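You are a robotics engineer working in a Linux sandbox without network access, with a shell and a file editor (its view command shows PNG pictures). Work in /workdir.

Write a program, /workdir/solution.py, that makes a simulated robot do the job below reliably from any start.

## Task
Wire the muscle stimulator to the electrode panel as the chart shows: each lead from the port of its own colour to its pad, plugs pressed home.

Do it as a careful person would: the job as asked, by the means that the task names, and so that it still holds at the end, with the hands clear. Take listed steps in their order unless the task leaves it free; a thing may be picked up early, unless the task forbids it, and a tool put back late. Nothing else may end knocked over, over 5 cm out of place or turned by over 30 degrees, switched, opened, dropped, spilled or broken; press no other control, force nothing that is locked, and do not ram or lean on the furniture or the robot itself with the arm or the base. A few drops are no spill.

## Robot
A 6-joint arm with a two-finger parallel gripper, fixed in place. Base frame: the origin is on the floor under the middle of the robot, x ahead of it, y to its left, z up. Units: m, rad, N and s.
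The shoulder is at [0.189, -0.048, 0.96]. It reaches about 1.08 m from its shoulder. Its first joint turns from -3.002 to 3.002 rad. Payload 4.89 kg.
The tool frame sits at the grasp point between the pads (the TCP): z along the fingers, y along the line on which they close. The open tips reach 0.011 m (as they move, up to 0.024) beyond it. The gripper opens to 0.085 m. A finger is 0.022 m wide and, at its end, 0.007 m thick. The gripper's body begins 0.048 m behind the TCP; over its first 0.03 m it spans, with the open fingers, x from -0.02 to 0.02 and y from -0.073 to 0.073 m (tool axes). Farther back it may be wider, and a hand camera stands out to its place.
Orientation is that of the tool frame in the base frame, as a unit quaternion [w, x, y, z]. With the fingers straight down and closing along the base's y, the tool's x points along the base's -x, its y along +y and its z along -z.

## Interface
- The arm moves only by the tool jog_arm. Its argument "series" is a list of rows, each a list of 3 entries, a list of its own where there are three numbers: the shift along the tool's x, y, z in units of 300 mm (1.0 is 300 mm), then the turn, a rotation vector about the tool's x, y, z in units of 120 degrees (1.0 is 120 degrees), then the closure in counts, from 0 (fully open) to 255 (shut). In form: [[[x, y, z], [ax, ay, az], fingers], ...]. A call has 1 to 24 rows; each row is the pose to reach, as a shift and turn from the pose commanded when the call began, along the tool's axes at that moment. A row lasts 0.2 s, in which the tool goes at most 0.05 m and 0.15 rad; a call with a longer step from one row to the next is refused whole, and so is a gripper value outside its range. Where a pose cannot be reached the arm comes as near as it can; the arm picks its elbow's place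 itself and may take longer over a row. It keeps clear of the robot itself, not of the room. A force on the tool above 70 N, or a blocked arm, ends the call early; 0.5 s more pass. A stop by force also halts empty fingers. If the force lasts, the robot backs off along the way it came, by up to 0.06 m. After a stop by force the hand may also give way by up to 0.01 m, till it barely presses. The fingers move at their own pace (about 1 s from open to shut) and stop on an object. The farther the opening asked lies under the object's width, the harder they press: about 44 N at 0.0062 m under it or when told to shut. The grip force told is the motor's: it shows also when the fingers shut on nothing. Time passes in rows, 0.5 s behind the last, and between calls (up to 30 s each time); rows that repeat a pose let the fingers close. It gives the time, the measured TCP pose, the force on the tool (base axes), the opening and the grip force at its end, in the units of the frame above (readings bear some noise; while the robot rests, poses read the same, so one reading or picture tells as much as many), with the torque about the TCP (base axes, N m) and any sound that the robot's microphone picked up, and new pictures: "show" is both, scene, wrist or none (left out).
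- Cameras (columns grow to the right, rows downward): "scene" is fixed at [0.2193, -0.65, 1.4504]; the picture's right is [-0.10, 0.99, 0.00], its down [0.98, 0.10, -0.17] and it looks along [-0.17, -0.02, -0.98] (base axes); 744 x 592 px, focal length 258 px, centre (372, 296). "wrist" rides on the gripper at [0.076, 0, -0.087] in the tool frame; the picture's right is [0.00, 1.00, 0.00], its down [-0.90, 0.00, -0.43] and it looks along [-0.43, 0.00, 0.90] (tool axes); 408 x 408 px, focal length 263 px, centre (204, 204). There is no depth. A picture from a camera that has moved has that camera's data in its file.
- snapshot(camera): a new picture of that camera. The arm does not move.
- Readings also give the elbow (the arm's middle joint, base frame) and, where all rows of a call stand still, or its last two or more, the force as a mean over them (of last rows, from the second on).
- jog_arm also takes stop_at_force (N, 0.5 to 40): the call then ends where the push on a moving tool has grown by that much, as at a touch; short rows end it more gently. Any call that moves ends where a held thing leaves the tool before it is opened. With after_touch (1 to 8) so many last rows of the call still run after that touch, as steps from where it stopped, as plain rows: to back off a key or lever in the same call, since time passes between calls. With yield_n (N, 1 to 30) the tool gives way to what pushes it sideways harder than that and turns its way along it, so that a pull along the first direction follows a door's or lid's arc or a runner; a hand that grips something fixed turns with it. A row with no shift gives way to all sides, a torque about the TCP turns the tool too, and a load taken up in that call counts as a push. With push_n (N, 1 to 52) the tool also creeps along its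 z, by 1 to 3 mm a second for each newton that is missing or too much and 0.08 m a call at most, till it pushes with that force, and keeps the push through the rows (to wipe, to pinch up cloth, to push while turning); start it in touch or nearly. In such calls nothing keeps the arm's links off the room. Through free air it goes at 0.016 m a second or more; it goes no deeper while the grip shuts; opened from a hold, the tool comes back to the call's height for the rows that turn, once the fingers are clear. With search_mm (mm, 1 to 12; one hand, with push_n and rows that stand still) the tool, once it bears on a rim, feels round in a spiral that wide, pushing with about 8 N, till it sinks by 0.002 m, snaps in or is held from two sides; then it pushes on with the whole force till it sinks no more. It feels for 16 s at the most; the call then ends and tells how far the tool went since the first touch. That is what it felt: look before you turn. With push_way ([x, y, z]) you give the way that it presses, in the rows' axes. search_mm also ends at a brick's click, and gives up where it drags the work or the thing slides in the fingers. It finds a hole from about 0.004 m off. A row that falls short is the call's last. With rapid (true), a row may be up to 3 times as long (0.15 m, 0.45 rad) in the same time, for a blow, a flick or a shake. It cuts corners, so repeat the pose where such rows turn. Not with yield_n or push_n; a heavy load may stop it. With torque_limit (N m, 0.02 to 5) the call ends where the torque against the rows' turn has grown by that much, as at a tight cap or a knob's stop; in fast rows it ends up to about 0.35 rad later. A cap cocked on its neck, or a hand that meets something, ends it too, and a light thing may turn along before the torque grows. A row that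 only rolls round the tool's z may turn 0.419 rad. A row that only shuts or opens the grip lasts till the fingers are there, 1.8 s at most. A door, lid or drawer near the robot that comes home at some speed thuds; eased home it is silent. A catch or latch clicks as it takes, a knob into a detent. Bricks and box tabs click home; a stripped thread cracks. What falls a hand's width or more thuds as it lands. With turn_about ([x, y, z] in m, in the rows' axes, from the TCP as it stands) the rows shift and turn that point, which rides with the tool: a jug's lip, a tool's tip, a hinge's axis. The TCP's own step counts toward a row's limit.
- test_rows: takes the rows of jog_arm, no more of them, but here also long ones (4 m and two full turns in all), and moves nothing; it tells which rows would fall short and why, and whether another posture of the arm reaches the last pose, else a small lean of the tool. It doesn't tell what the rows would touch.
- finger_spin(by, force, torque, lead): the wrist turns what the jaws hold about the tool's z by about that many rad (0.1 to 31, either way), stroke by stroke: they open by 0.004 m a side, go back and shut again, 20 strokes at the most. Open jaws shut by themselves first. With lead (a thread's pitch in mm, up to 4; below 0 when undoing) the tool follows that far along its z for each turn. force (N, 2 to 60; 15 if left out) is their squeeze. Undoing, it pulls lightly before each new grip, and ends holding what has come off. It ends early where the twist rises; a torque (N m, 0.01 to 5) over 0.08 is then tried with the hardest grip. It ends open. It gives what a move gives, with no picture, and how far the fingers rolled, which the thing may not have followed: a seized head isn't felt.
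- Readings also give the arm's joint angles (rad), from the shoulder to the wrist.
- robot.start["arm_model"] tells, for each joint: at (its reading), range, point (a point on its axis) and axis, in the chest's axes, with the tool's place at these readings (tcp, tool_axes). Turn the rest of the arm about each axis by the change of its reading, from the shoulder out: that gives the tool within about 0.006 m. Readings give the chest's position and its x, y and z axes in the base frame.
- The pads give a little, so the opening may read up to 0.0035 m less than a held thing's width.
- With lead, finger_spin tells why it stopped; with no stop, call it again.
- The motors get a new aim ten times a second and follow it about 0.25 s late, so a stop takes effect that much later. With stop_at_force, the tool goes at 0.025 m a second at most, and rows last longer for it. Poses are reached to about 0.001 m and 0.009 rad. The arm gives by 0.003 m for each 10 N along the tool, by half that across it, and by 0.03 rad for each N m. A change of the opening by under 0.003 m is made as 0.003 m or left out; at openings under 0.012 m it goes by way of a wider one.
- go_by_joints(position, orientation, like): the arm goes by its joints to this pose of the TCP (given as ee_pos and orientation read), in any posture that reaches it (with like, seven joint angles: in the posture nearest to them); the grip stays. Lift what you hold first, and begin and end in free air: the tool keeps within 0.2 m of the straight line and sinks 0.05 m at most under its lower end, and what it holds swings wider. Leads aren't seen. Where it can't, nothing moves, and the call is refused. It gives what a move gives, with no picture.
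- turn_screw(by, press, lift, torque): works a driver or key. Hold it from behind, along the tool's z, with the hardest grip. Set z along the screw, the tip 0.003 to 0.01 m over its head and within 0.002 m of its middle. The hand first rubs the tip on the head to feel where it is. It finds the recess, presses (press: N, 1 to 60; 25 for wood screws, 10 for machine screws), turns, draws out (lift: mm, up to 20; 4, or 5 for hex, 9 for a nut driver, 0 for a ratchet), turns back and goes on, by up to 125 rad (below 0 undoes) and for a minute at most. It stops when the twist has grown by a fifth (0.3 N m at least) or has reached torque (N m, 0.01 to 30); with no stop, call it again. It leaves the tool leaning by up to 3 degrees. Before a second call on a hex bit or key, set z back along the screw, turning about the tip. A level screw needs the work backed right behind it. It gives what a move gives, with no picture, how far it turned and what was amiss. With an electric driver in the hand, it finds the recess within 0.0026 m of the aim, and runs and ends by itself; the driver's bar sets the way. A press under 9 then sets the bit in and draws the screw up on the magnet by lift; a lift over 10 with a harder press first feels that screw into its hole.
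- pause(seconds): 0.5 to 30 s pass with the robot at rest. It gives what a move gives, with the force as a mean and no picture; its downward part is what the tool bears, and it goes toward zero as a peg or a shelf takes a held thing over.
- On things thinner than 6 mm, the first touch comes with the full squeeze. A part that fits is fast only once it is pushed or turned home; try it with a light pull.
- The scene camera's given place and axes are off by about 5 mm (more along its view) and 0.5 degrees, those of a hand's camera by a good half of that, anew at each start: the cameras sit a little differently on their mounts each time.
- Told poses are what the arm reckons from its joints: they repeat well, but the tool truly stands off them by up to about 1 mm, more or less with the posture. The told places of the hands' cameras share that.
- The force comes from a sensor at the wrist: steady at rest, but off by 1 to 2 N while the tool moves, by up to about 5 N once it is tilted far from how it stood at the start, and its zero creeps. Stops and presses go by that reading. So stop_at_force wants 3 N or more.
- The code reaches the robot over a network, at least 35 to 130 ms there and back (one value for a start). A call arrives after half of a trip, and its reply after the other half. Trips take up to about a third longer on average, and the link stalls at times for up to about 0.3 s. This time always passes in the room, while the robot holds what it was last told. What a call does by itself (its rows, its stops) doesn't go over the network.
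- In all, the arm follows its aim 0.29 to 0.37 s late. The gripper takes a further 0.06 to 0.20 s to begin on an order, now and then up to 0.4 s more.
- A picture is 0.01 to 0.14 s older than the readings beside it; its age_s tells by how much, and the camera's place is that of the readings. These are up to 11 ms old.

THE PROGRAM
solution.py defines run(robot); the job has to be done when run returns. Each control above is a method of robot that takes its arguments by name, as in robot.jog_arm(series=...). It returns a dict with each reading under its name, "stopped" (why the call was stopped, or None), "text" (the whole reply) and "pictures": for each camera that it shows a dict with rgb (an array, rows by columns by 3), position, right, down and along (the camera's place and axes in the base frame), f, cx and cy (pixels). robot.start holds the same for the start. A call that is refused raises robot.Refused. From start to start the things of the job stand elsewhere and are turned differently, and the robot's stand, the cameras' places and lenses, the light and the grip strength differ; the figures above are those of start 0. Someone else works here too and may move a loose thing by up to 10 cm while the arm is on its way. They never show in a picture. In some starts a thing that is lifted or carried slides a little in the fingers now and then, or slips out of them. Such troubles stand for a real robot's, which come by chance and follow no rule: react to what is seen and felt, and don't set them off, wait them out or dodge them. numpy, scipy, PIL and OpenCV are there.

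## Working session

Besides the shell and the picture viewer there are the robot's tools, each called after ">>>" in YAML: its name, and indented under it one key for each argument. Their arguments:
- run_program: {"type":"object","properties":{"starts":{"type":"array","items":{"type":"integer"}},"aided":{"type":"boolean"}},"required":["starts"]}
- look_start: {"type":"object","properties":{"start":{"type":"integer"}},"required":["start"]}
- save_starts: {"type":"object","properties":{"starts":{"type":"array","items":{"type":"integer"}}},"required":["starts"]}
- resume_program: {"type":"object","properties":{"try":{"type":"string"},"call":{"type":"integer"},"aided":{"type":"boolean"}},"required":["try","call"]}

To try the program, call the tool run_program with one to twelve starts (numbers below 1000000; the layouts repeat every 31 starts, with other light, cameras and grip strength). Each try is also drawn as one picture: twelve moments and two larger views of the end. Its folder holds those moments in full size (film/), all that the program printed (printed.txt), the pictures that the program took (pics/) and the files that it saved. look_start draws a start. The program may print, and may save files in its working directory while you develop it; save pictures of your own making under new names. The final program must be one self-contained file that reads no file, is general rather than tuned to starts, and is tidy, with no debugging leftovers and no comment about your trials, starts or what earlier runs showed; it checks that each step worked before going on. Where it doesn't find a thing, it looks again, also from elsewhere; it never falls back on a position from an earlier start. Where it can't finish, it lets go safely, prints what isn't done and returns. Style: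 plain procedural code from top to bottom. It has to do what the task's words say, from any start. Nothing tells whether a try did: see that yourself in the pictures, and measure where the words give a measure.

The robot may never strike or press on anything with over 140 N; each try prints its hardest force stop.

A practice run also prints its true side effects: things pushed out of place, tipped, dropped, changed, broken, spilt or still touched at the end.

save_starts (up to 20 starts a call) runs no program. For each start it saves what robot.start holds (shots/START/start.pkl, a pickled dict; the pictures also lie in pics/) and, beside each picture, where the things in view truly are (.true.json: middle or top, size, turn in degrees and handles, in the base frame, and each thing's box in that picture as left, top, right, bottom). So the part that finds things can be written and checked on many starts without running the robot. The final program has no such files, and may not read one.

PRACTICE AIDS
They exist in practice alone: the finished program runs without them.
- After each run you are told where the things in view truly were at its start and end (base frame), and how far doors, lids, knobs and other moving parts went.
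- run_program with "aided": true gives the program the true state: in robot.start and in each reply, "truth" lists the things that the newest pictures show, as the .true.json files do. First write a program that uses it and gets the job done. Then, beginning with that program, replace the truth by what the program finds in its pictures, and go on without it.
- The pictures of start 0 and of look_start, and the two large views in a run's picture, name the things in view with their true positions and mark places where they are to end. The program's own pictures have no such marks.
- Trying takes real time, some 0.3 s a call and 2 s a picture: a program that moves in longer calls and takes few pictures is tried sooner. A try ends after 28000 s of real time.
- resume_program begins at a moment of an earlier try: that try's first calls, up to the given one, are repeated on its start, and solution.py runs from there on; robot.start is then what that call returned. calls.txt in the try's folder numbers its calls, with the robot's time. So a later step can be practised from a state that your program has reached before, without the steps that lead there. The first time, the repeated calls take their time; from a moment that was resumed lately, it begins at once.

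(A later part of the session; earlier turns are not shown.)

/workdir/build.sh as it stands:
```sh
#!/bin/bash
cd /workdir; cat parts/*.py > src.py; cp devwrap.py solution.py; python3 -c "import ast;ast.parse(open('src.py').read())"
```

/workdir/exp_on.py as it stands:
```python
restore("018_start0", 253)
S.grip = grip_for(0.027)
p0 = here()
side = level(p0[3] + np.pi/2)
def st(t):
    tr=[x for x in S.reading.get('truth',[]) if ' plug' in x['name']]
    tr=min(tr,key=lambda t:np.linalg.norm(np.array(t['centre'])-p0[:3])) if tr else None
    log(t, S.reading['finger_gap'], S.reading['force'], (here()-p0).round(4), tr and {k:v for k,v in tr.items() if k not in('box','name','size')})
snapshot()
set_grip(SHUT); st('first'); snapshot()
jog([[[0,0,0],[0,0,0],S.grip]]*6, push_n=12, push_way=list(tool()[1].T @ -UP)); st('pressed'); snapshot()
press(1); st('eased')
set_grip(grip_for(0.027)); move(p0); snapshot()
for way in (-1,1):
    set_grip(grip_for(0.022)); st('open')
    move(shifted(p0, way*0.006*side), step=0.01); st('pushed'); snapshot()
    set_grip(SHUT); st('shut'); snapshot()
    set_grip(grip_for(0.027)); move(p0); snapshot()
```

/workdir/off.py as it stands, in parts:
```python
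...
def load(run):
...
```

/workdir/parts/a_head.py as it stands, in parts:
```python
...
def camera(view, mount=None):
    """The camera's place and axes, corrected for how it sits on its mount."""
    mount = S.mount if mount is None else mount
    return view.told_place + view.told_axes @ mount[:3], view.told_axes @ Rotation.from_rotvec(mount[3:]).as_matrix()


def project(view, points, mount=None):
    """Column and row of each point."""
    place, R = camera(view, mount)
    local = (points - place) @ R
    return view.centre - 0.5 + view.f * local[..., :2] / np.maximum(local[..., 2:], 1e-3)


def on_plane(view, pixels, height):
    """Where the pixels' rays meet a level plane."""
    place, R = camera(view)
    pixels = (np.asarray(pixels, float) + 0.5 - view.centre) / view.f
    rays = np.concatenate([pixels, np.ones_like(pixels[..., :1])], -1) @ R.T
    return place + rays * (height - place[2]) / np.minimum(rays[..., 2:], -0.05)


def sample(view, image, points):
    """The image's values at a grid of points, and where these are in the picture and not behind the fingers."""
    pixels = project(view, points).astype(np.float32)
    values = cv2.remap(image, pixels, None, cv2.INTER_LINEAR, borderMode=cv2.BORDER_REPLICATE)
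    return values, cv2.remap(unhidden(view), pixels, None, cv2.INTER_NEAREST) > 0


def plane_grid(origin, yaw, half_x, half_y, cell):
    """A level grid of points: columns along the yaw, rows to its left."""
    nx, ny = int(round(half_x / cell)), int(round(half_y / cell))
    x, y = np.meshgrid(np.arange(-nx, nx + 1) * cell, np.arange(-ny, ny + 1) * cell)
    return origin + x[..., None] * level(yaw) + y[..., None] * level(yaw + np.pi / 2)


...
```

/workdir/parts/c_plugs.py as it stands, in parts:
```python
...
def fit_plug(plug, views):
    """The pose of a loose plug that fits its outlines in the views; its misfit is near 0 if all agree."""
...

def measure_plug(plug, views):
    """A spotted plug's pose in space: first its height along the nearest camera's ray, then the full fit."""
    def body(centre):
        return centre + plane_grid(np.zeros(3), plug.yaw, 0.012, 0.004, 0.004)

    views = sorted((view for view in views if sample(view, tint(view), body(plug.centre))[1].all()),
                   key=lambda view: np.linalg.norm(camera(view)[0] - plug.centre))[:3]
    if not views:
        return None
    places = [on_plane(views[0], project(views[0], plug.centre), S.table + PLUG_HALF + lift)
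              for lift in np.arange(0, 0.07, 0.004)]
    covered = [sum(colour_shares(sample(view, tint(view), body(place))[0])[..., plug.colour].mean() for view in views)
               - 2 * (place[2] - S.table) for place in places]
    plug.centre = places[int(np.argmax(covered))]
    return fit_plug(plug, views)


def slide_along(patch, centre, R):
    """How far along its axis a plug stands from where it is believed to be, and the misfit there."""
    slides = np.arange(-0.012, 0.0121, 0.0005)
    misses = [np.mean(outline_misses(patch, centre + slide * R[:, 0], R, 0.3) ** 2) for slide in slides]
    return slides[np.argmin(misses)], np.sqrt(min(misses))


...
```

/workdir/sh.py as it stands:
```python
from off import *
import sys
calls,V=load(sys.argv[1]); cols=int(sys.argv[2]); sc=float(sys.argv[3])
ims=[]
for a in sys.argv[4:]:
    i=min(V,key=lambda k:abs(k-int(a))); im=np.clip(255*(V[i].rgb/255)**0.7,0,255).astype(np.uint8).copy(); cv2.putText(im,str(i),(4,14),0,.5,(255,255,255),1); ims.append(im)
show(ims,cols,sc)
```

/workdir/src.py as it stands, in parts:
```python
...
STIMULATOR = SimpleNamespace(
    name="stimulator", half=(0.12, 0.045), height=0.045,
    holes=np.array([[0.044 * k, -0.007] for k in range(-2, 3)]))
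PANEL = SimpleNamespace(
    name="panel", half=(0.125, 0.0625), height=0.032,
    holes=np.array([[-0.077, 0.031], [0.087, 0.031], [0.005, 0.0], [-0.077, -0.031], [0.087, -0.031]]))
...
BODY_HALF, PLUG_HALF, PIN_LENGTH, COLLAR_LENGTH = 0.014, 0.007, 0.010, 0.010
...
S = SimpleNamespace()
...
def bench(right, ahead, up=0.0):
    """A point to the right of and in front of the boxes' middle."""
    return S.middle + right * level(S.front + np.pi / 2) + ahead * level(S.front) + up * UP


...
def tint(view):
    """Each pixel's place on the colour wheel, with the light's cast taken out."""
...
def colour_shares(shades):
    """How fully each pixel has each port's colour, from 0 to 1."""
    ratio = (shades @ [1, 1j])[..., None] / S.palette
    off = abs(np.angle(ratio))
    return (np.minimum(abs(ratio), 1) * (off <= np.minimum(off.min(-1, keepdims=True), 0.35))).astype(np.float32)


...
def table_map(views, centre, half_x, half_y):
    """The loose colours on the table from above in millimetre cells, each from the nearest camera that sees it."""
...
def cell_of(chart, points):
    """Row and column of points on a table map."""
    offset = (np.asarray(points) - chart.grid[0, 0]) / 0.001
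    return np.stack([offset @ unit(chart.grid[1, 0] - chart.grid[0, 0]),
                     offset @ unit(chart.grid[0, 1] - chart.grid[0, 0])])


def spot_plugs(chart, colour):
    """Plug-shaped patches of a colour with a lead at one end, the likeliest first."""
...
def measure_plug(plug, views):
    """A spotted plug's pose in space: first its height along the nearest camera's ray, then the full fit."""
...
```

View /workdir/v/a.png

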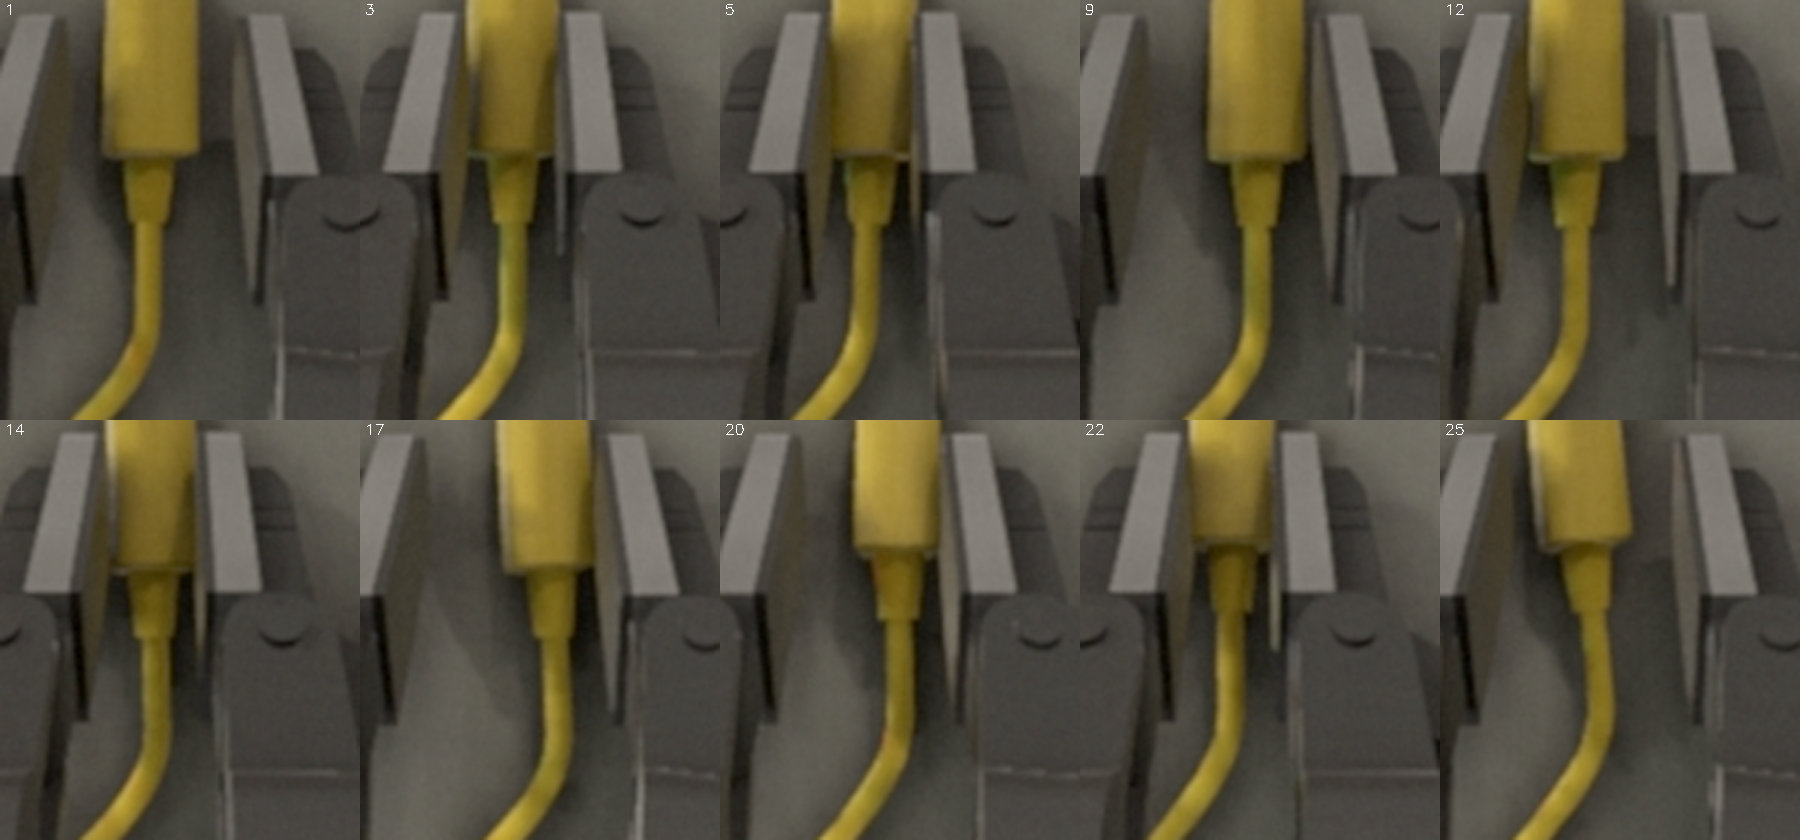

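```bash
cd /workdir && rm exp_on.py; awk -F'[][]' '$2>=380 && $2<=470' runs/018_start11/log.txt | grep -v -e '] box' -e '] touch' -e '] collar' -e '] loaded' | cut -c1-150; python3 sh.py 018_start11 3 1.3 381 384 427 429 437 446
```

```text
[387] plug (0, ([ 0.7838, -0.3576,  0.7483]), (6.29), (-0.0), (0.0), (0.12))
[387] plug (0, ([ 0.3222, -0.3503,  0.7483]), (3.12), (0.0), (-0.02), (0.11))
[387] plug (0, ([ 0.1898, -0.4303,  0.7496]), (4.55), (0.01), (-0.64), (0.17))
[387] plug (1, ([ 0.8155, -0.4208,  0.7482]), (6.29), (-0.0), (-0.06), (0.11))
[387] plug (1, ([ 0.3542, -0.4198,  0.7485]), (3.18), (0.0), (0.09), (0.12))
[387] plug (1, ([ 0.4144, -0.4202,  0.7481]), (6.18), (-0.0), (-0.28), (0.29))
[387] plug (4, ([ 0.6918, -0.378 ,  0.7486]), (6.16), (-0.0), (0.02), (0.11))
[387] plug (4, ([ 0.2506, -0.4553,  0.7494]), (3.13), (0.02), (-0.01), (0.12))
[387] plug (4, ([ 0.4061, -0.4319,  0.7481]), (3.55), (-0.0), (0.35), (0.38))
[387] plug (4, ([ 0.481 , -0.3919,  0.7481]), (6.74), (0.0), (0.0), (0.41))
[387] lead 0 hidden 0.06
[387] option 0 5.5 namespace(lean=0.785, gap=(0.027), skew=0.0, lift=0.0022, price=(0.0))
[387] lead 1 hidden 9.06
[387] option 1 36.3 namespace(lean=0.785, gap=(0.027), skew=0.0, lift=0.0022, price=(1.0847523138617876))
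[387] lead 4 hidden 0.06
[387] option 4 -13.7 namespace(lean=0.785, gap=(0.027), skew=0.0, lift=0.0052, price=(1.5))
[387] CHOICE 4 (0, 4) (0.785, (0.027), 0.0, 0.0052, (1.5))
[387] travel 2.0 3
[393] refit [ 0.6919 -0.3775  0.7495] 6.154 0.0 -0.04 0.1 2
[396] refit [ 0.6921 -0.3775  0.7481] 6.149 -0.0 -0.02 0.1 3
[399] gap 0.0136 22.5 [0.8, 1.4, 1.3]
[399] seat [-0.0061 -0.      0.0273] 0.787
[400] approach -2.6 turn 0.0 run-up 0.0 2
[403] hover [0.0003 0.0012 0.    ] slide 0.001 0.15 [-0.0061  0.      0.0273]
[406] probe 0 0 0.0102 [-4.2, 0.4, 11.4]
[409] probe 3 0 0.0079 [-1.5, 0.1, 8.4]
[410] pushed 0.0011 True [-2.4, 1.1, 17.0] 0.0136
[418] home -0.0009 [-3.7, -1.8, 5.1] 0.008
[429] plug (0, ([ 0.7838, -0.3576,  0.7486]), (6.28), (-0.0), (0.03), (0.13))
[429] plug (0, ([ 0.3217, -0.3503,  0.7482]), (3.12), (0.0), (-0.07), (0.11))
[429] plug (1, ([ 0.8156, -0.4209,  0.7484]), (6.29), (-0.0), (-0.05), (0.12))
[429] plug (1, ([ 0.354 , -0.42  ,  0.7484]), (3.18), (-0.0), (0.05), (0.15))
[429] plug (4, ([ 0.2905, -0.4472,  0.7484]), (3.27), (-0.0), (0.01), (0.14))
[429] plug (4, ([ 0.5271, -0.6374,  0.7522]), (5.69), (0.03), (-0.67), (0.42))
[429] plug (4, ([ 0.1921, -0.2258,  0.7514]), (4.77), (-0.16), (0.07), (0.07))
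[429] plug (4, ([ 0.5883, -0.629 ,  0.7502]), (6.84), (0.06), (-0.31), (0.48))
[429] lead 0 hidden 0.06
[429] option 0 5.5 namespace(lean=0.785, gap=(0.027), skew=0.0, lift=0.0022, price=(0.0))
[429] lead 1 hidden 0.06
[429] option 1 -2.1 namespace(lean=0.785, gap=(0.027), skew=0.0, lift=0.0022, price=(1.0699752697821951))
[429] option 4 -113.7 None
[429] CHOICE 4 (1, 1) None
[429] shift None
[434] plug (0, ([ 0.7822, -0.3577,  0.7491]), (6.28), (0.01), (0.1), (0.11))
[434] plug (0, ([ 0.323 , -0.3508,  0.7481]), (3.11), (-0.0), (-0.04), (0.12))
[434] plug (0, ([ 0.1891, -0.4297,  0.7495]), (4.55), (0.02), (-0.63), (0.17))
[434] plug (1, ([ 0.8134, -0.421 ,  0.7488]), (6.29), (0.0), (-0.05), (0.09))
[434] plug (1, ([ 0.3557, -0.421 ,  0.7485]), (3.18), (-0.0), (0.1), (0.11))
[434] plug (1, ([ 0.5661, -0.428 ,  0.7516]), (6.26), (-0.17), (0.04), (0.31))
[434] plug (4, ([ 0.2937, -0.4471,  0.7495]), (3.25), (0.02), (-0.09), (0.13))
[434] plug (4, ([ 0.5594, -0.5391,  0.7514]), (6.53), (-0.03), (-0.16), (0.35))
[434] plug (4, ([ 0.4686, -0.4527,  0.7648]), (5.85), (-0.1), (0.24), (0.38))
[434] plug (4, ([ 0.3056, -0.1557,  0.7496]), (3.19), (0.0), (-0.14), (0.1))
[434] lead 0 hidden 0.06
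[434] option 0 5.5 namespace(lean=0.785, gap=(0.027), skew=0.0, lift=0.0022, price=(0.0))
[434] lead 1 hidden 0.06
[434] option 1 -2.1 namespace(lean=0.785, gap=(0.027), skew=0.0, lift=0.0022, price=(1.1334966506989212))
[434] option 4 -113.7 None
[434] CHOICE 4 (1, 1) None
[434] shift None
[434] pinch 16.8 [ 0.4106 -0.4297  0.7661  3.2479  0.    ]
[435] travel 1.7 3
[448] plug (0, ([ 0.3222, -0.3503,  0.7482]), (3.13), (-0.0), (-0.03), (0.12))
[448] plug (0, ([ 0.784 , -0.3577,  0.7485]), (6.29), (-0.0), (0.07), (0.12))
[448] plug (1, ([ 0.8154, -0.4209,  0.7482]), (6.3), (-0.0), (-0.03), (0.11))
[448] plug (1, ([ 0.354 , -0.4201,  0.7484]), (3.2), (-0.0), (0.04), (0.16))
[448] plug (4, ([ 0.2916, -0.4472,  0.7484]), (3.27), (0.0), (0.02), (0.14))
[448] plug (4, ([ 0.5278, -0.6382,  0.7505]), (5.67), (0.0), (-0.67), (0.4))
[448] plug (4, ([ 0.6027, -0.6158,  0.7495]), (6.97), (0.02), (-0.28), (0.49))
[448] plug (4, ([ 0.5812, -0.6314,  0.7508]), (6.78), (0.11), (-0.4), (0.48))
[448] lead 0 hidden 0.06
[448] option 0 5.5 namespace(lean=0.785, gap=(0.027), skew=0.0, lift=0.0022, price=(0.0))
[448] lead 1 hidden 0.06
[448] option 1 -2.1 namespace(lean=0.785, gap=(0.027), skew=0.0, lift=0.0022, price=(1.1156015477688734))
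[448] option 4 -111.7 None
[448] CHOICE 4 (1, 1) None
[448] shift None
[453] plug (0, ([ 0.3208, -0.3502,  0.7481]), (3.12), (-0.0), (-0.15), (0.12))
[453] plug (0, ([ 0.782 , -0.3575,  0.7482]), (6.29), (0.0), (0.03), (0.1))
[453] plug (1, ([ 0.3534, -0.4197,  0.7482]), (3.2), (0.0), (0.09), (0.14))
[453] plug (1, ([ 0.8128, -0.4212,  0.7498]), (6.29), (0.04), (-0.02), (0.09))
[453] plug (4, ([ 0.2906, -0.447 ,  0.7488]), (3.28), (-0.0), (-0.01), (0.14))
[453] plug (4, ([ 0.5448, -0.5814,  0.749 ]), (3.27), (-0.0), (0.24), (0.23))
[453] plug (4, ([ 0.3051, -0.1578,  0.7501]), (3.23), (0.0), (-0.03), (0.08))
[453] plug (4, ([ 0.3673, -0.4315,  0.7508]), (6.55), (0.1), (-0.03), (0.39))
[453] lead 0 hidden 0.06
[453] option 0 5.5 namespace(lean=0.785, gap=(0.027), skew=0.0, lift=0.0022, price=(0.0))
[453] lead 1 hidden 0.06
[453] option 1 -2.1 namespace(lean=0.785, gap=(0.027), skew=0.0, lift=0.0022, price=(0.9148340509887913))
[453] option 4 -109.7 None
[453] CHOICE 4 (1, 1) None
[453] shift None
[462] plug (0, ([ 0.7838, -0.3575,  0.7487]), (6.28), (0.0), (0.09), (0.12))
[462] plug (0, ([ 0.3221, -0.3507,  0.7485]), (3.13), (-0.0), (-0.02), (0.1))
[462] plug (1, ([ 0.8157, -0.4207,  0.7481]), (6.3), (-0.0), (-0.03), (0.11))
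[462] plug (1, ([ 0.3542, -0.4204,  0.7484]), (3.18), (-0.0), (0.12), (0.15))
[462] plug (4, ([ 0.2915, -0.4473,  0.7485]), (3.25), (0.0), (0.03), (0.15))
[462] plug (4, ([ 0.5686, -0.6397,  0.7486]), (6.58), (-0.0), (-0.66), (0.4))
[462] plug (4, ([ 0.5283, -0.6374,  0.7532]), (5.72), (0.02), (-0.68), (0.41))
[462] plug (4, ([ 0.6044, -0.6158,  0.7483]), (7.03), (0.0), (-0.27), (0.49))
[468] PULLED OUT 0.0136 [0.8, -3.2, -8.2]
```

View /workdir/v/a.png

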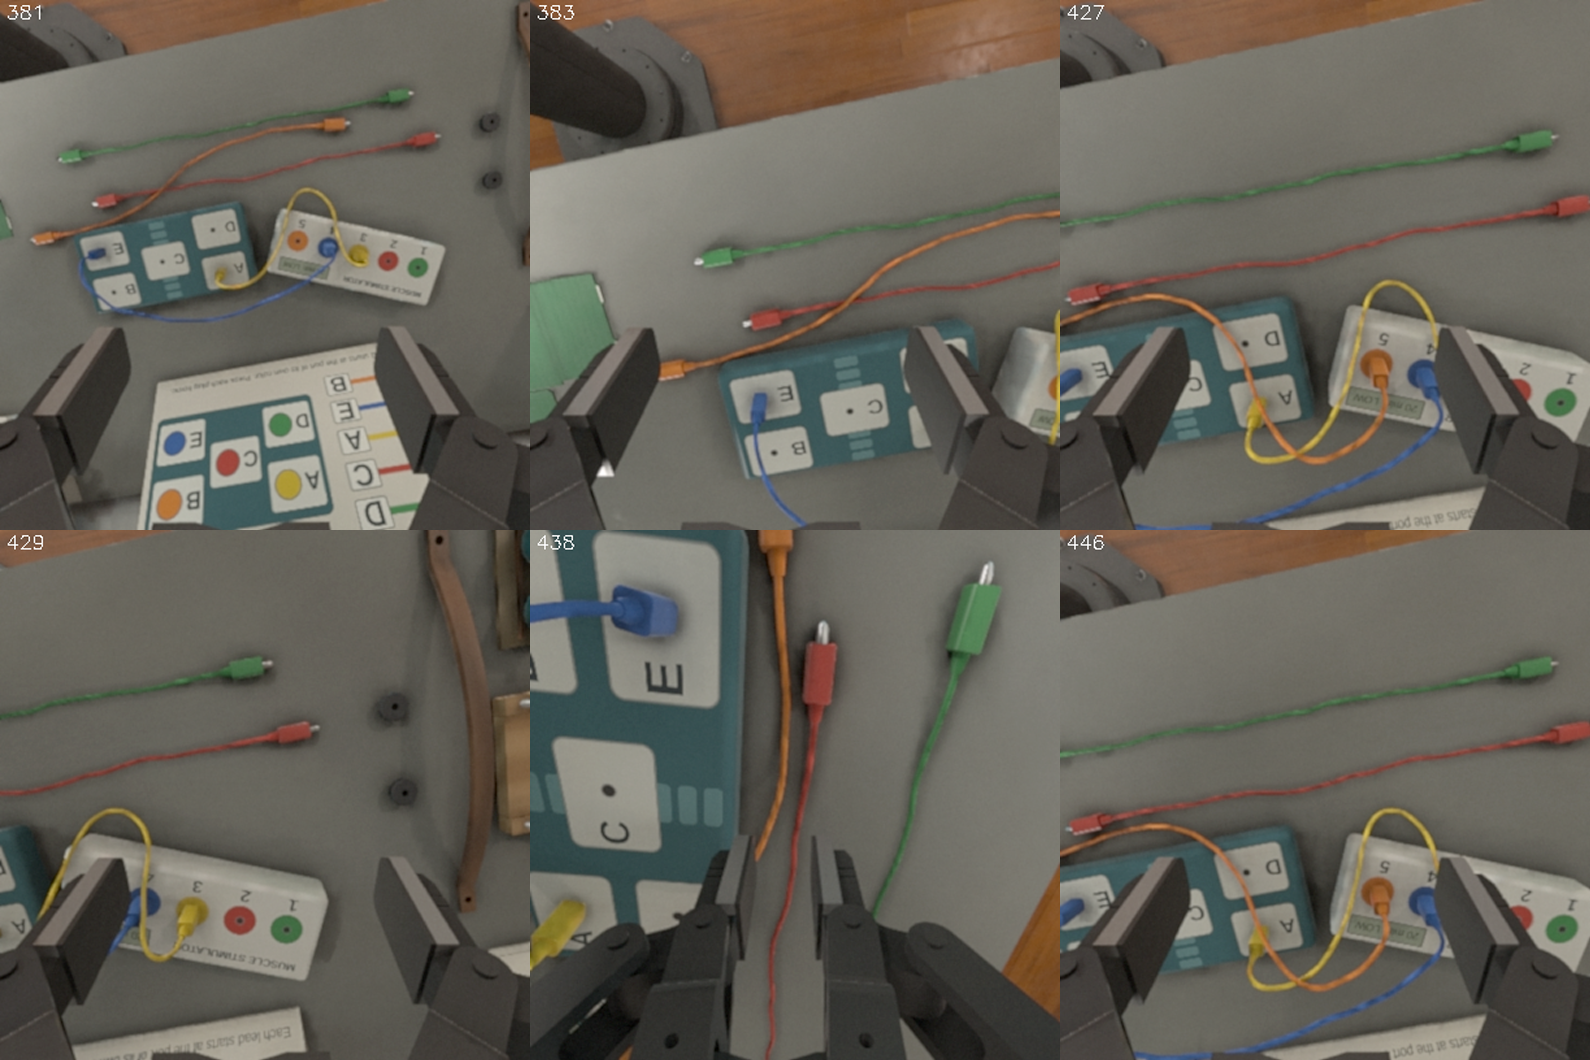

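```bash
cd /workdir && grep -H -e '] pinch' -e '] place' runs/01[5-8]_start{3,7,9,1,2,5,10,16,24}/log.txt 2>/dev/null | cut -c6-130; awk -F'[][]' '$2>=215 && $2<=250 || $2>=345 && $2<=380' runs/018_start9/log.txt | grep -v -e '] box' -e '] touch' -e '] collar' -e '] loaded' -e '] plug' -e '] lead'| cut -c1-130
cat > /tmp/f.py <<'E'
import sys; sys.path.insert(0,'/workdir')
from off import *
import src
src.log=lambda *a: None
rows=[]
for run in ['018_start11','018_start9','018_start0','018_start7']:
    calls,V=load(run); st=pickle.load(open(f'runs/{run}/states.pkl','rb')); ks=sorted(st)
    for k in ks[:14]:
        vars(S).update(pickle.loads(st[k]))
        for b,kind in zip(S.boxes,(STIMULATOR,PANEL)): b.kind=kind
        vs=[V[i] for i in sorted(V) if k<i<=k+9][:4]
        chart=table_map(vs,bench(0,0.16),0.52,0.27)
        truth=[t for v in vs for t in v.truth or [] if ' plug' in t['name']]
        fill=cv2.blur((chart.shares.sum(-1)>0.3).astype(np.float32),(45,45)); nb=cv2.blur((~chart.bare).astype(np.float32),(45,45))
        for c,name in enumerate(['green','red','yellow','blue','orange']):
            for p in spot_plugs(chart,c)[:4]:
                d=min([np.linalg.norm(np.array(t['centre'])[:2]-p.centre[:2]) for t in truth if t['name'].startswith(name)]+[1])
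                rc=tuple(cell_of(chart,p.centre).round().astype(int).clip(0,np.array(fill.shape)-1))
                m=measure_plug(p,vs)
                if m and m.misfit<0.25: rows.append((d<0.02,fill[rc],nb[rc],m.misfit,p.score,c))
rows=np.array(rows,float)
T=rows[rows[:,0]>0]; F=rows[rows[:,0]==0]
print(len(T),np.percentile(T[:,1:5],[0,1,50,99,100],axis=0).round(2)); print(F.round(2))
E
python3 /tmp/f.py
```

```text
018_start3/log.txt:[132] pinch 2.5 [ 0.5393 -0.4491  0.7642  2.6103  0.    ]
018_start3/log.txt:[139] pinched [ 0.0004  0.0004  0.0006 -0.0009 -0.0044] 0.0029
018_start3/log.txt:[140] place [ 0.0579  0.0255 -0.0015  0.      0.    ]
018_start3/log.txt:[261] pinch 2.7 [ 0.7965 -0.4246  0.7664 -0.0398  0.3   ]
018_start3/log.txt:[268] pinched [ 0.     -0.0002  0.0004  0.0053  0.0011] 0.0015
018_start3/log.txt:[269] place [-0.0037  0.0398 -0.0007  0.      0.    ]
018_start7/log.txt:[57] pinch 0.0 [ 0.4157 -0.4413  0.7644  2.9248  0.    ]
018_start7/log.txt:[64] pinched [ 0.0001 -0.0003  0.0007  0.0043  0.0038] 0.0024
018_start7/log.txt:[65] place [ 0.0609 -0.0172 -0.001   0.      0.    ]
018_start9/log.txt:[179] pinch 11.6 [ 0.6661 -0.4743  0.7671 -0.4329  0.6   ]
018_start9/log.txt:[186] pinched [ 0.0002 -0.0002 -0.0001 -0.0007 -0.0005] 0.0025
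018_start9/log.txt:[187] place [-0.0026  0.1    -0.      0.      0.    ]
018_start9/log.txt:[296] pinch 0.7 [ 0.4113 -0.4809  0.7651  3.0091  0.    ]
018_start9/log.txt:[303] pinched [ 0.0009  0.0005  0.0001 -0.0015  0.0001] 0.0028
018_start9/log.txt:[304] place [ 0.0284  0.0608 -0.0005  0.      0.    ]
018_start9/log.txt:[360] pinch 0.0 [ 0.066  -0.2818  0.7651  0.1484  0.    ]
017_start10/log.txt:[23] place [ 0.0087  0.0926 -0.0329 -1.2073  0.    ]
[215] hover [ 0.0003 -0.0006  0.    ] slide 0.001 0.1 [-0.0053  0.      0.0272]
[218] probe 0 0 0.0078 [-1.6, 2.3, 8.9]
[221] probe 3 0 0.0075 [-0.5, -0.5, 9.7]
[224] probe -3 0 0.0099 [-0.6, 2.0, 12.8]
[227] probe 6 0 0.0098 [-1.1, 1.5, 12.8]
[230] probe -6 0 0.0098 [-1.4, 2.2, 13.1]
[233] probe 0 2.5 0.01 [-1.1, 2.3, 11.2]
[236] probe 0 -2.5 0.01 [-0.6, 1.0, 11.8]
[239] probe 9 0 0.0096 [-0.7, 1.8, 11.8]
[242] probe -9 0 0.0098 [-0.9, 2.4, 12.0]
[245] probe 0 0 0.0086 [-1.2, 4.1, 11.2]
[248] FAILED
[351] option 0 41.7 namespace(lean=0.785, gap=(0.027), skew=0.0, lift=0.0022, price=(0.0))
[351] option 4 2.2 None
[351] CHOICE 4 (0, 4) None
[351] shift None
[360] option 0 41.8 namespace(lean=0.785, gap=(0.027), skew=0.0, lift=0.0022, price=(0.0))
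[360] option 4 28.9 None
[360] CHOICE 4 (0, 4) None
[360] shift None
[360] pinch 0.0 [ 0.066  -0.2818  0.7651  0.1484  0.    ]
[371] option 0 41.8 namespace(lean=0.785, gap=(0.027), skew=0.0, lift=0.0022, price=(0.0))
[371] option 4 30.9 namespace(lean=0.785, gap=(0.027), skew=0.0, lift=0.0022, price=(0.0))
[371] CHOICE 4 (0, 4) (0.785, (0.027), 0.0, 0.0022, (0.0))
[371] travel 1.1 3
[377] refit [ 0.2808 -0.4458  0.7472] -3.109 -0.0 0.03 0.09 2
[380] refit [ 0.2812 -0.4458  0.7472] -3.11 -0.0 -0.0 0.1 3
353 [[0.26 0.24 0.06 0.84]
 [0.27 0.24 0.07 0.88]
 [0.34 0.34 0.11 1.2 ]
 [0.62 0.59 0.15 1.32]
 [0.68 0.69 0.19 1.34]]
[[0.   0.27 0.54 0.14 0.78 0.  ]
 [0.   0.4  0.68 0.09 0.87 4.  ]
 [0.   0.37 0.66 0.08 0.96 4.  ]
 [0.   0.29 0.51 0.17 0.73 0.  ]
 [0.   0.35 0.5  0.22 0.97 3.  ]
 [0.   0.28 0.44 0.25 0.77 3.  ]
 [0.   0.37 0.66 0.13 0.94 4.  ]
 [0.   0.2  0.48 0.24 0.91 3.  ]
 [0.   0.26 0.24 0.23 0.81 3.  ]
 [0.   0.43 0.48 0.12 0.81 4.  ]
 [0.   0.29 0.54 0.16 0.76 0.  ]
 [0.   0.35 0.66 0.09 0.93 4.  ]
 [0.   0.46 0.7  0.05 0.83 4.  ]
 [0.   0.39 0.68 0.09 0.91 4.  ]
 [0.   0.41 0.7  0.06 0.72 0.  ]
 [0.   0.27 0.53 0.18 0.77 0.  ]
 [0.   0.42 0.69 0.14 0.78 4.  ]
 [0.   0.27 0.54 0.17 0.77 0.  ]
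 [0.   0.36 0.72 0.05 1.11 4.  ]
 [0.   0.25 0.53 0.17 0.77 0.  ]
 [0.   0.28 0.59 0.07 0.91 4.  ]
 [0.   0.25 0.55 0.17 0.74 0.  ]
 [0.   0.49 0.65 0.16 0.83 2.  ]
 [0.   0.28 0.28 0.24 0.72 2.  ]
 [0.   0.42 0.51 0.22 1.02 4.  ]
 [0.   0.45 0.79 0.08 0.98 4.  ]
 [0.   0.35 0.66 0.09 1.04 4.  ]
 [0.   0.34 0.72 0.06 1.03 4.  ]
 [0.   0.44 0.63 0.25 0.79 2.  ]
 [0.   0.27 0.47 0.23 0.97 2.  ]
 [0.   0.34 0.63 0.07 1.13 4.  ]
 [0.   0.28 0.4  0.21 1.   2.  ]
 [0.   0.28 0.7  0.07 1.2  4.  ]
 [0.   0.32 0.69 0.08 1.18 4.  ]
 [0.   0.27 0.38 0.22 1.   2.  ]
 [0.   0.29 0.65 0.09 1.23 4.  ]
 [0.   0.28 0.69 0.11 1.22 4.  ]
 [0.   0.27 0.33 0.23 1.   2.  ]
 [0.   0.29 0.65 0.08 1.24 4.  ]
 [0.   0.21 0.5  0.14 0.82 4.  ]
 [0.   0.27 0.35 0.22 0.97 2.  ]
 [0.   0.34 0.65 0.07 1.1  4.  ]
 [0.   0.31 0.72 0.06 1.07 4.  ]
 [0.   0.26 0.35 0.23 0.97 2.  ]
 [0.   0.23 0.61 0.08 1.15 4.  ]
 [0.   0.22 0.65 0.07 1.1  4.  ]
 [0.   0.27 0.34 0.22 0.99 2.  ]
 [0.   0.31 0.68 0.07 1.18 4.  ]
 [0.   0.32 0.63 0.07 1.18 4.  ]
 [0.   0.37 0.46 0.23 1.03 4.  ]
 [0.   0.36 0.64 0.1  0.72 4.  ]
 [0.   0.14 0.51 0.14 0.81 4.  ]
 [0.   0.17 0.55 0.14 0.96 4.  ]
 [0.   0.64 0.67 0.24 1.18 4.  ]
 [0.   0.45 0.86 0.16 1.13 4.  ]
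 [0.   0.26 0.38 0.24 0.79 4.  ]
 [0.   0.41 0.69 0.04 0.81 4.  ]
 [0.   0.4  0.69 0.08 0.94 4.  ]
 [0.   0.41 0.53 0.05 0.8  0.  ]
 [0.   0.39 0.67 0.09 0.75 4.  ]
 [0.   0.45 0.53 0.04 0.75 0.  ]
 [0.   0.18 0.64 0.16 0.79 4.  ]
 [0.   0.26 0.59 0.07 0.96 4.  ]
 [0.   0.41 0.66 0.05 1.05 4.  ]
 [0.   0.32 0.68 0.1  0.83 4.  ]]
```

```bash
cd /workdir && python3 - <<'E'
import re
p='parts/c_plugs.py'; s=open(p).read()
s=s.replace('''    views = sorted((view for view in views if sample(view, tint(view), body(plug.centre))[1].all()),
''','''    surroundings = plane_grid(plug.centre, plug.yaw, 0.024, 0.016, 0.004)
    views = sorted((view for view in views if sample(view, tint(view), surroundings)[1].all()),
''')
open(p,'w').write(s)
E
./build.sh; sed -i 's/rows.append((d<0.02,fill\[rc\],nb\[rc\],m.misfit,p.score,c))/rows.append((d<0.02,fill[rc],nb[rc],m.misfit,p.score,c,int(run.split("start")[1]),k,*m.centre))/' /tmp/f.py; sed -i 's/print(F.round(2))/print(F.round(3))/' /tmp/f.py; python3 /tmp/f.py
```

```text
353 [[0.26 0.24 0.06 0.84]
 [0.27 0.24 0.07 0.88]
 [0.34 0.34 0.11 1.2 ]
 [0.62 0.59 0.15 1.32]
 [0.68 0.69 0.19 1.34]]
[[  0.      0.355   0.5     0.223   0.973   3.     11.    142.      0.544  -0.558   0.749]
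 [  0.      0.283   0.443   0.25    0.767   3.     11.    142.      0.494  -0.458   0.75 ]
 [  0.      0.201   0.481   0.235   0.905   3.     11.    161.      0.506  -0.457   0.749]
 [  0.      0.262   0.238   0.235   0.808   3.     11.    161.      0.603  -0.597   0.75 ]
 [  0.      0.168   0.678   0.      0.793   2.     11.    342.      0.408  -0.611   0.748]
 [  0.      0.495   0.652   0.16    0.828   2.     11.    448.      0.551  -0.572   0.749]
 [  0.      0.278   0.278   0.244   0.72    2.     11.    448.      0.673  -0.496   0.749]
 [  0.      0.294   0.523   0.21    0.788   3.     11.    448.      0.41   -0.618   0.749]
 [  0.      0.418   0.512   0.225   1.017   4.     11.    448.      0.544  -0.581   0.75 ]
 [  0.      0.443   0.633   0.249   0.792   2.      9.     52.      0.501  -0.553   0.749]
 [  0.      0.274   0.467   0.227   0.97    2.      9.     83.      0.502  -0.555   0.782]
 [  0.      0.327   0.433   0.159   0.739   3.      9.    137.      0.497  -0.581   0.749]
 [  0.      0.275   0.4     0.208   0.996   2.      9.    170.      0.505  -0.555   0.782]
 [  0.      0.275   0.383   0.224   0.997   2.      9.    191.      0.505  -0.556   0.782]
 [  0.      0.266   0.333   0.226   0.996   2.      9.    253.      0.506  -0.556   0.783]
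 [  0.      0.388   0.388   0.057   0.819   4.      9.    253.      0.256  -0.198   0.747]
 [  0.      0.19    0.425   0.006   0.752   2.      9.    291.      0.533  -0.588   0.747]
 [  0.      0.212   0.501   0.14    0.815   4.      9.    291.      0.647  -0.556   0.749]
 [  0.      0.269   0.347   0.223   0.969   2.      9.    342.      0.506  -0.556   0.783]
 [  0.      0.264   0.347   0.232   0.971   2.      9.    351.      0.506  -0.555   0.785]
 [  0.      0.268   0.343   0.22    0.985   2.      9.    362.      0.505  -0.555   0.783]
 [  0.      0.396   0.395   0.04    0.803   4.      9.    362.      0.274  -0.224   0.747]
 [  0.      0.37    0.459   0.232   1.03    4.      9.    437.      0.504  -0.541   0.814]
 [  0.      0.389   0.389   0.118   0.781   4.      9.    437.      0.244  -0.222   0.747]
 [  0.      0.639   0.671   0.241   1.183   4.      0.    328.      0.23   -0.433   0.751]
 [  0.      0.26    0.377   0.236   0.789   4.      7.     52.      0.554  -0.643   0.747]
 [  0.      0.352   0.34    0.002   0.867   3.      7.    358.      0.743  -0.786   0.746]]
```

```bash
cd /workdir && python3 - <<'E'
p='parts/c_plugs.py'; s=open(p).read()
a=s.index('def measure_plug'); b=s.index('def slide_along')
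s=s[:a]+'''def measure_plug(plug, views):
    """A spotted plug's pose in space: first its height along the nearest camera's ray, then the full fit."""
    def coloured(view, centre, yaw, length=0.012, width=0.004):
        shades, seen = sample(view, tint(view), plane_grid(centre, yaw, length, width, 0.004))
        return colour_shares(shades)[..., plug.colour].mean() * seen.all()

    views = sorted((view for view in views if coloured(view, plug.centre, plug.yaw, 0.024, 0.016)),
                   key=lambda view: np.linalg.norm(camera(view)[0] - plug.centre))[:3]
    if not views:
        return None
    places = [on_plane(views[0], project(views[0], plug.centre), S.table + PLUG_HALF + lift)
              for lift in np.arange(0, 0.07, 0.004)]
    plug.centre = max(places, key=lambda place: sum(coloured(view, place, plug.yaw) for view in views) - 2 * place[2])
    plug = fit_plug(plug, views)
    inside, around = (coloured(views[0], plug.centre, plug.yaw, *size) for size in ((0.008, 0.004), (0.024, 0.016)))
    return plug if plug.misfit < 0.23 and inside > 0.55 and 0 < around < 0.6 * inside else None


'''+s[b:]
open(p,'w').write(s)
E
./build.sh; python3 /tmp/f.py
```

```text
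353 [[0.26 0.24 0.06 0.84]
 [0.27 0.24 0.07 0.88]
 [0.34 0.34 0.11 1.2 ]
 [0.62 0.59 0.15 1.32]
 [0.68 0.69 0.19 1.34]]
[[  0.      0.355   0.5     0.223   0.973   3.     11.    142.      0.544  -0.558   0.749]
 [  0.      0.495   0.652   0.16    0.828   2.     11.    448.      0.551  -0.572   0.749]
 [  0.      0.418   0.512   0.225   1.017   4.     11.    448.      0.544  -0.581   0.75 ]
 [  0.      0.274   0.467   0.227   0.97    2.      9.     83.      0.502  -0.555   0.782]
 [  0.      0.327   0.433   0.159   0.739   3.      9.    137.      0.497  -0.581   0.749]
 [  0.      0.275   0.4     0.208   0.996   2.      9.    170.      0.505  -0.555   0.782]
 [  0.      0.275   0.383   0.224   0.997   2.      9.    191.      0.505  -0.556   0.782]
 [  0.      0.266   0.333   0.226   0.996   2.      9.    253.      0.506  -0.556   0.783]
 [  0.      0.212   0.501   0.14    0.815   4.      9.    291.      0.647  -0.556   0.749]
 [  0.      0.269   0.347   0.223   0.969   2.      9.    342.      0.506  -0.556   0.783]
 [  0.      0.268   0.343   0.22    0.985   2.      9.    362.      0.505  -0.555   0.783]]
```

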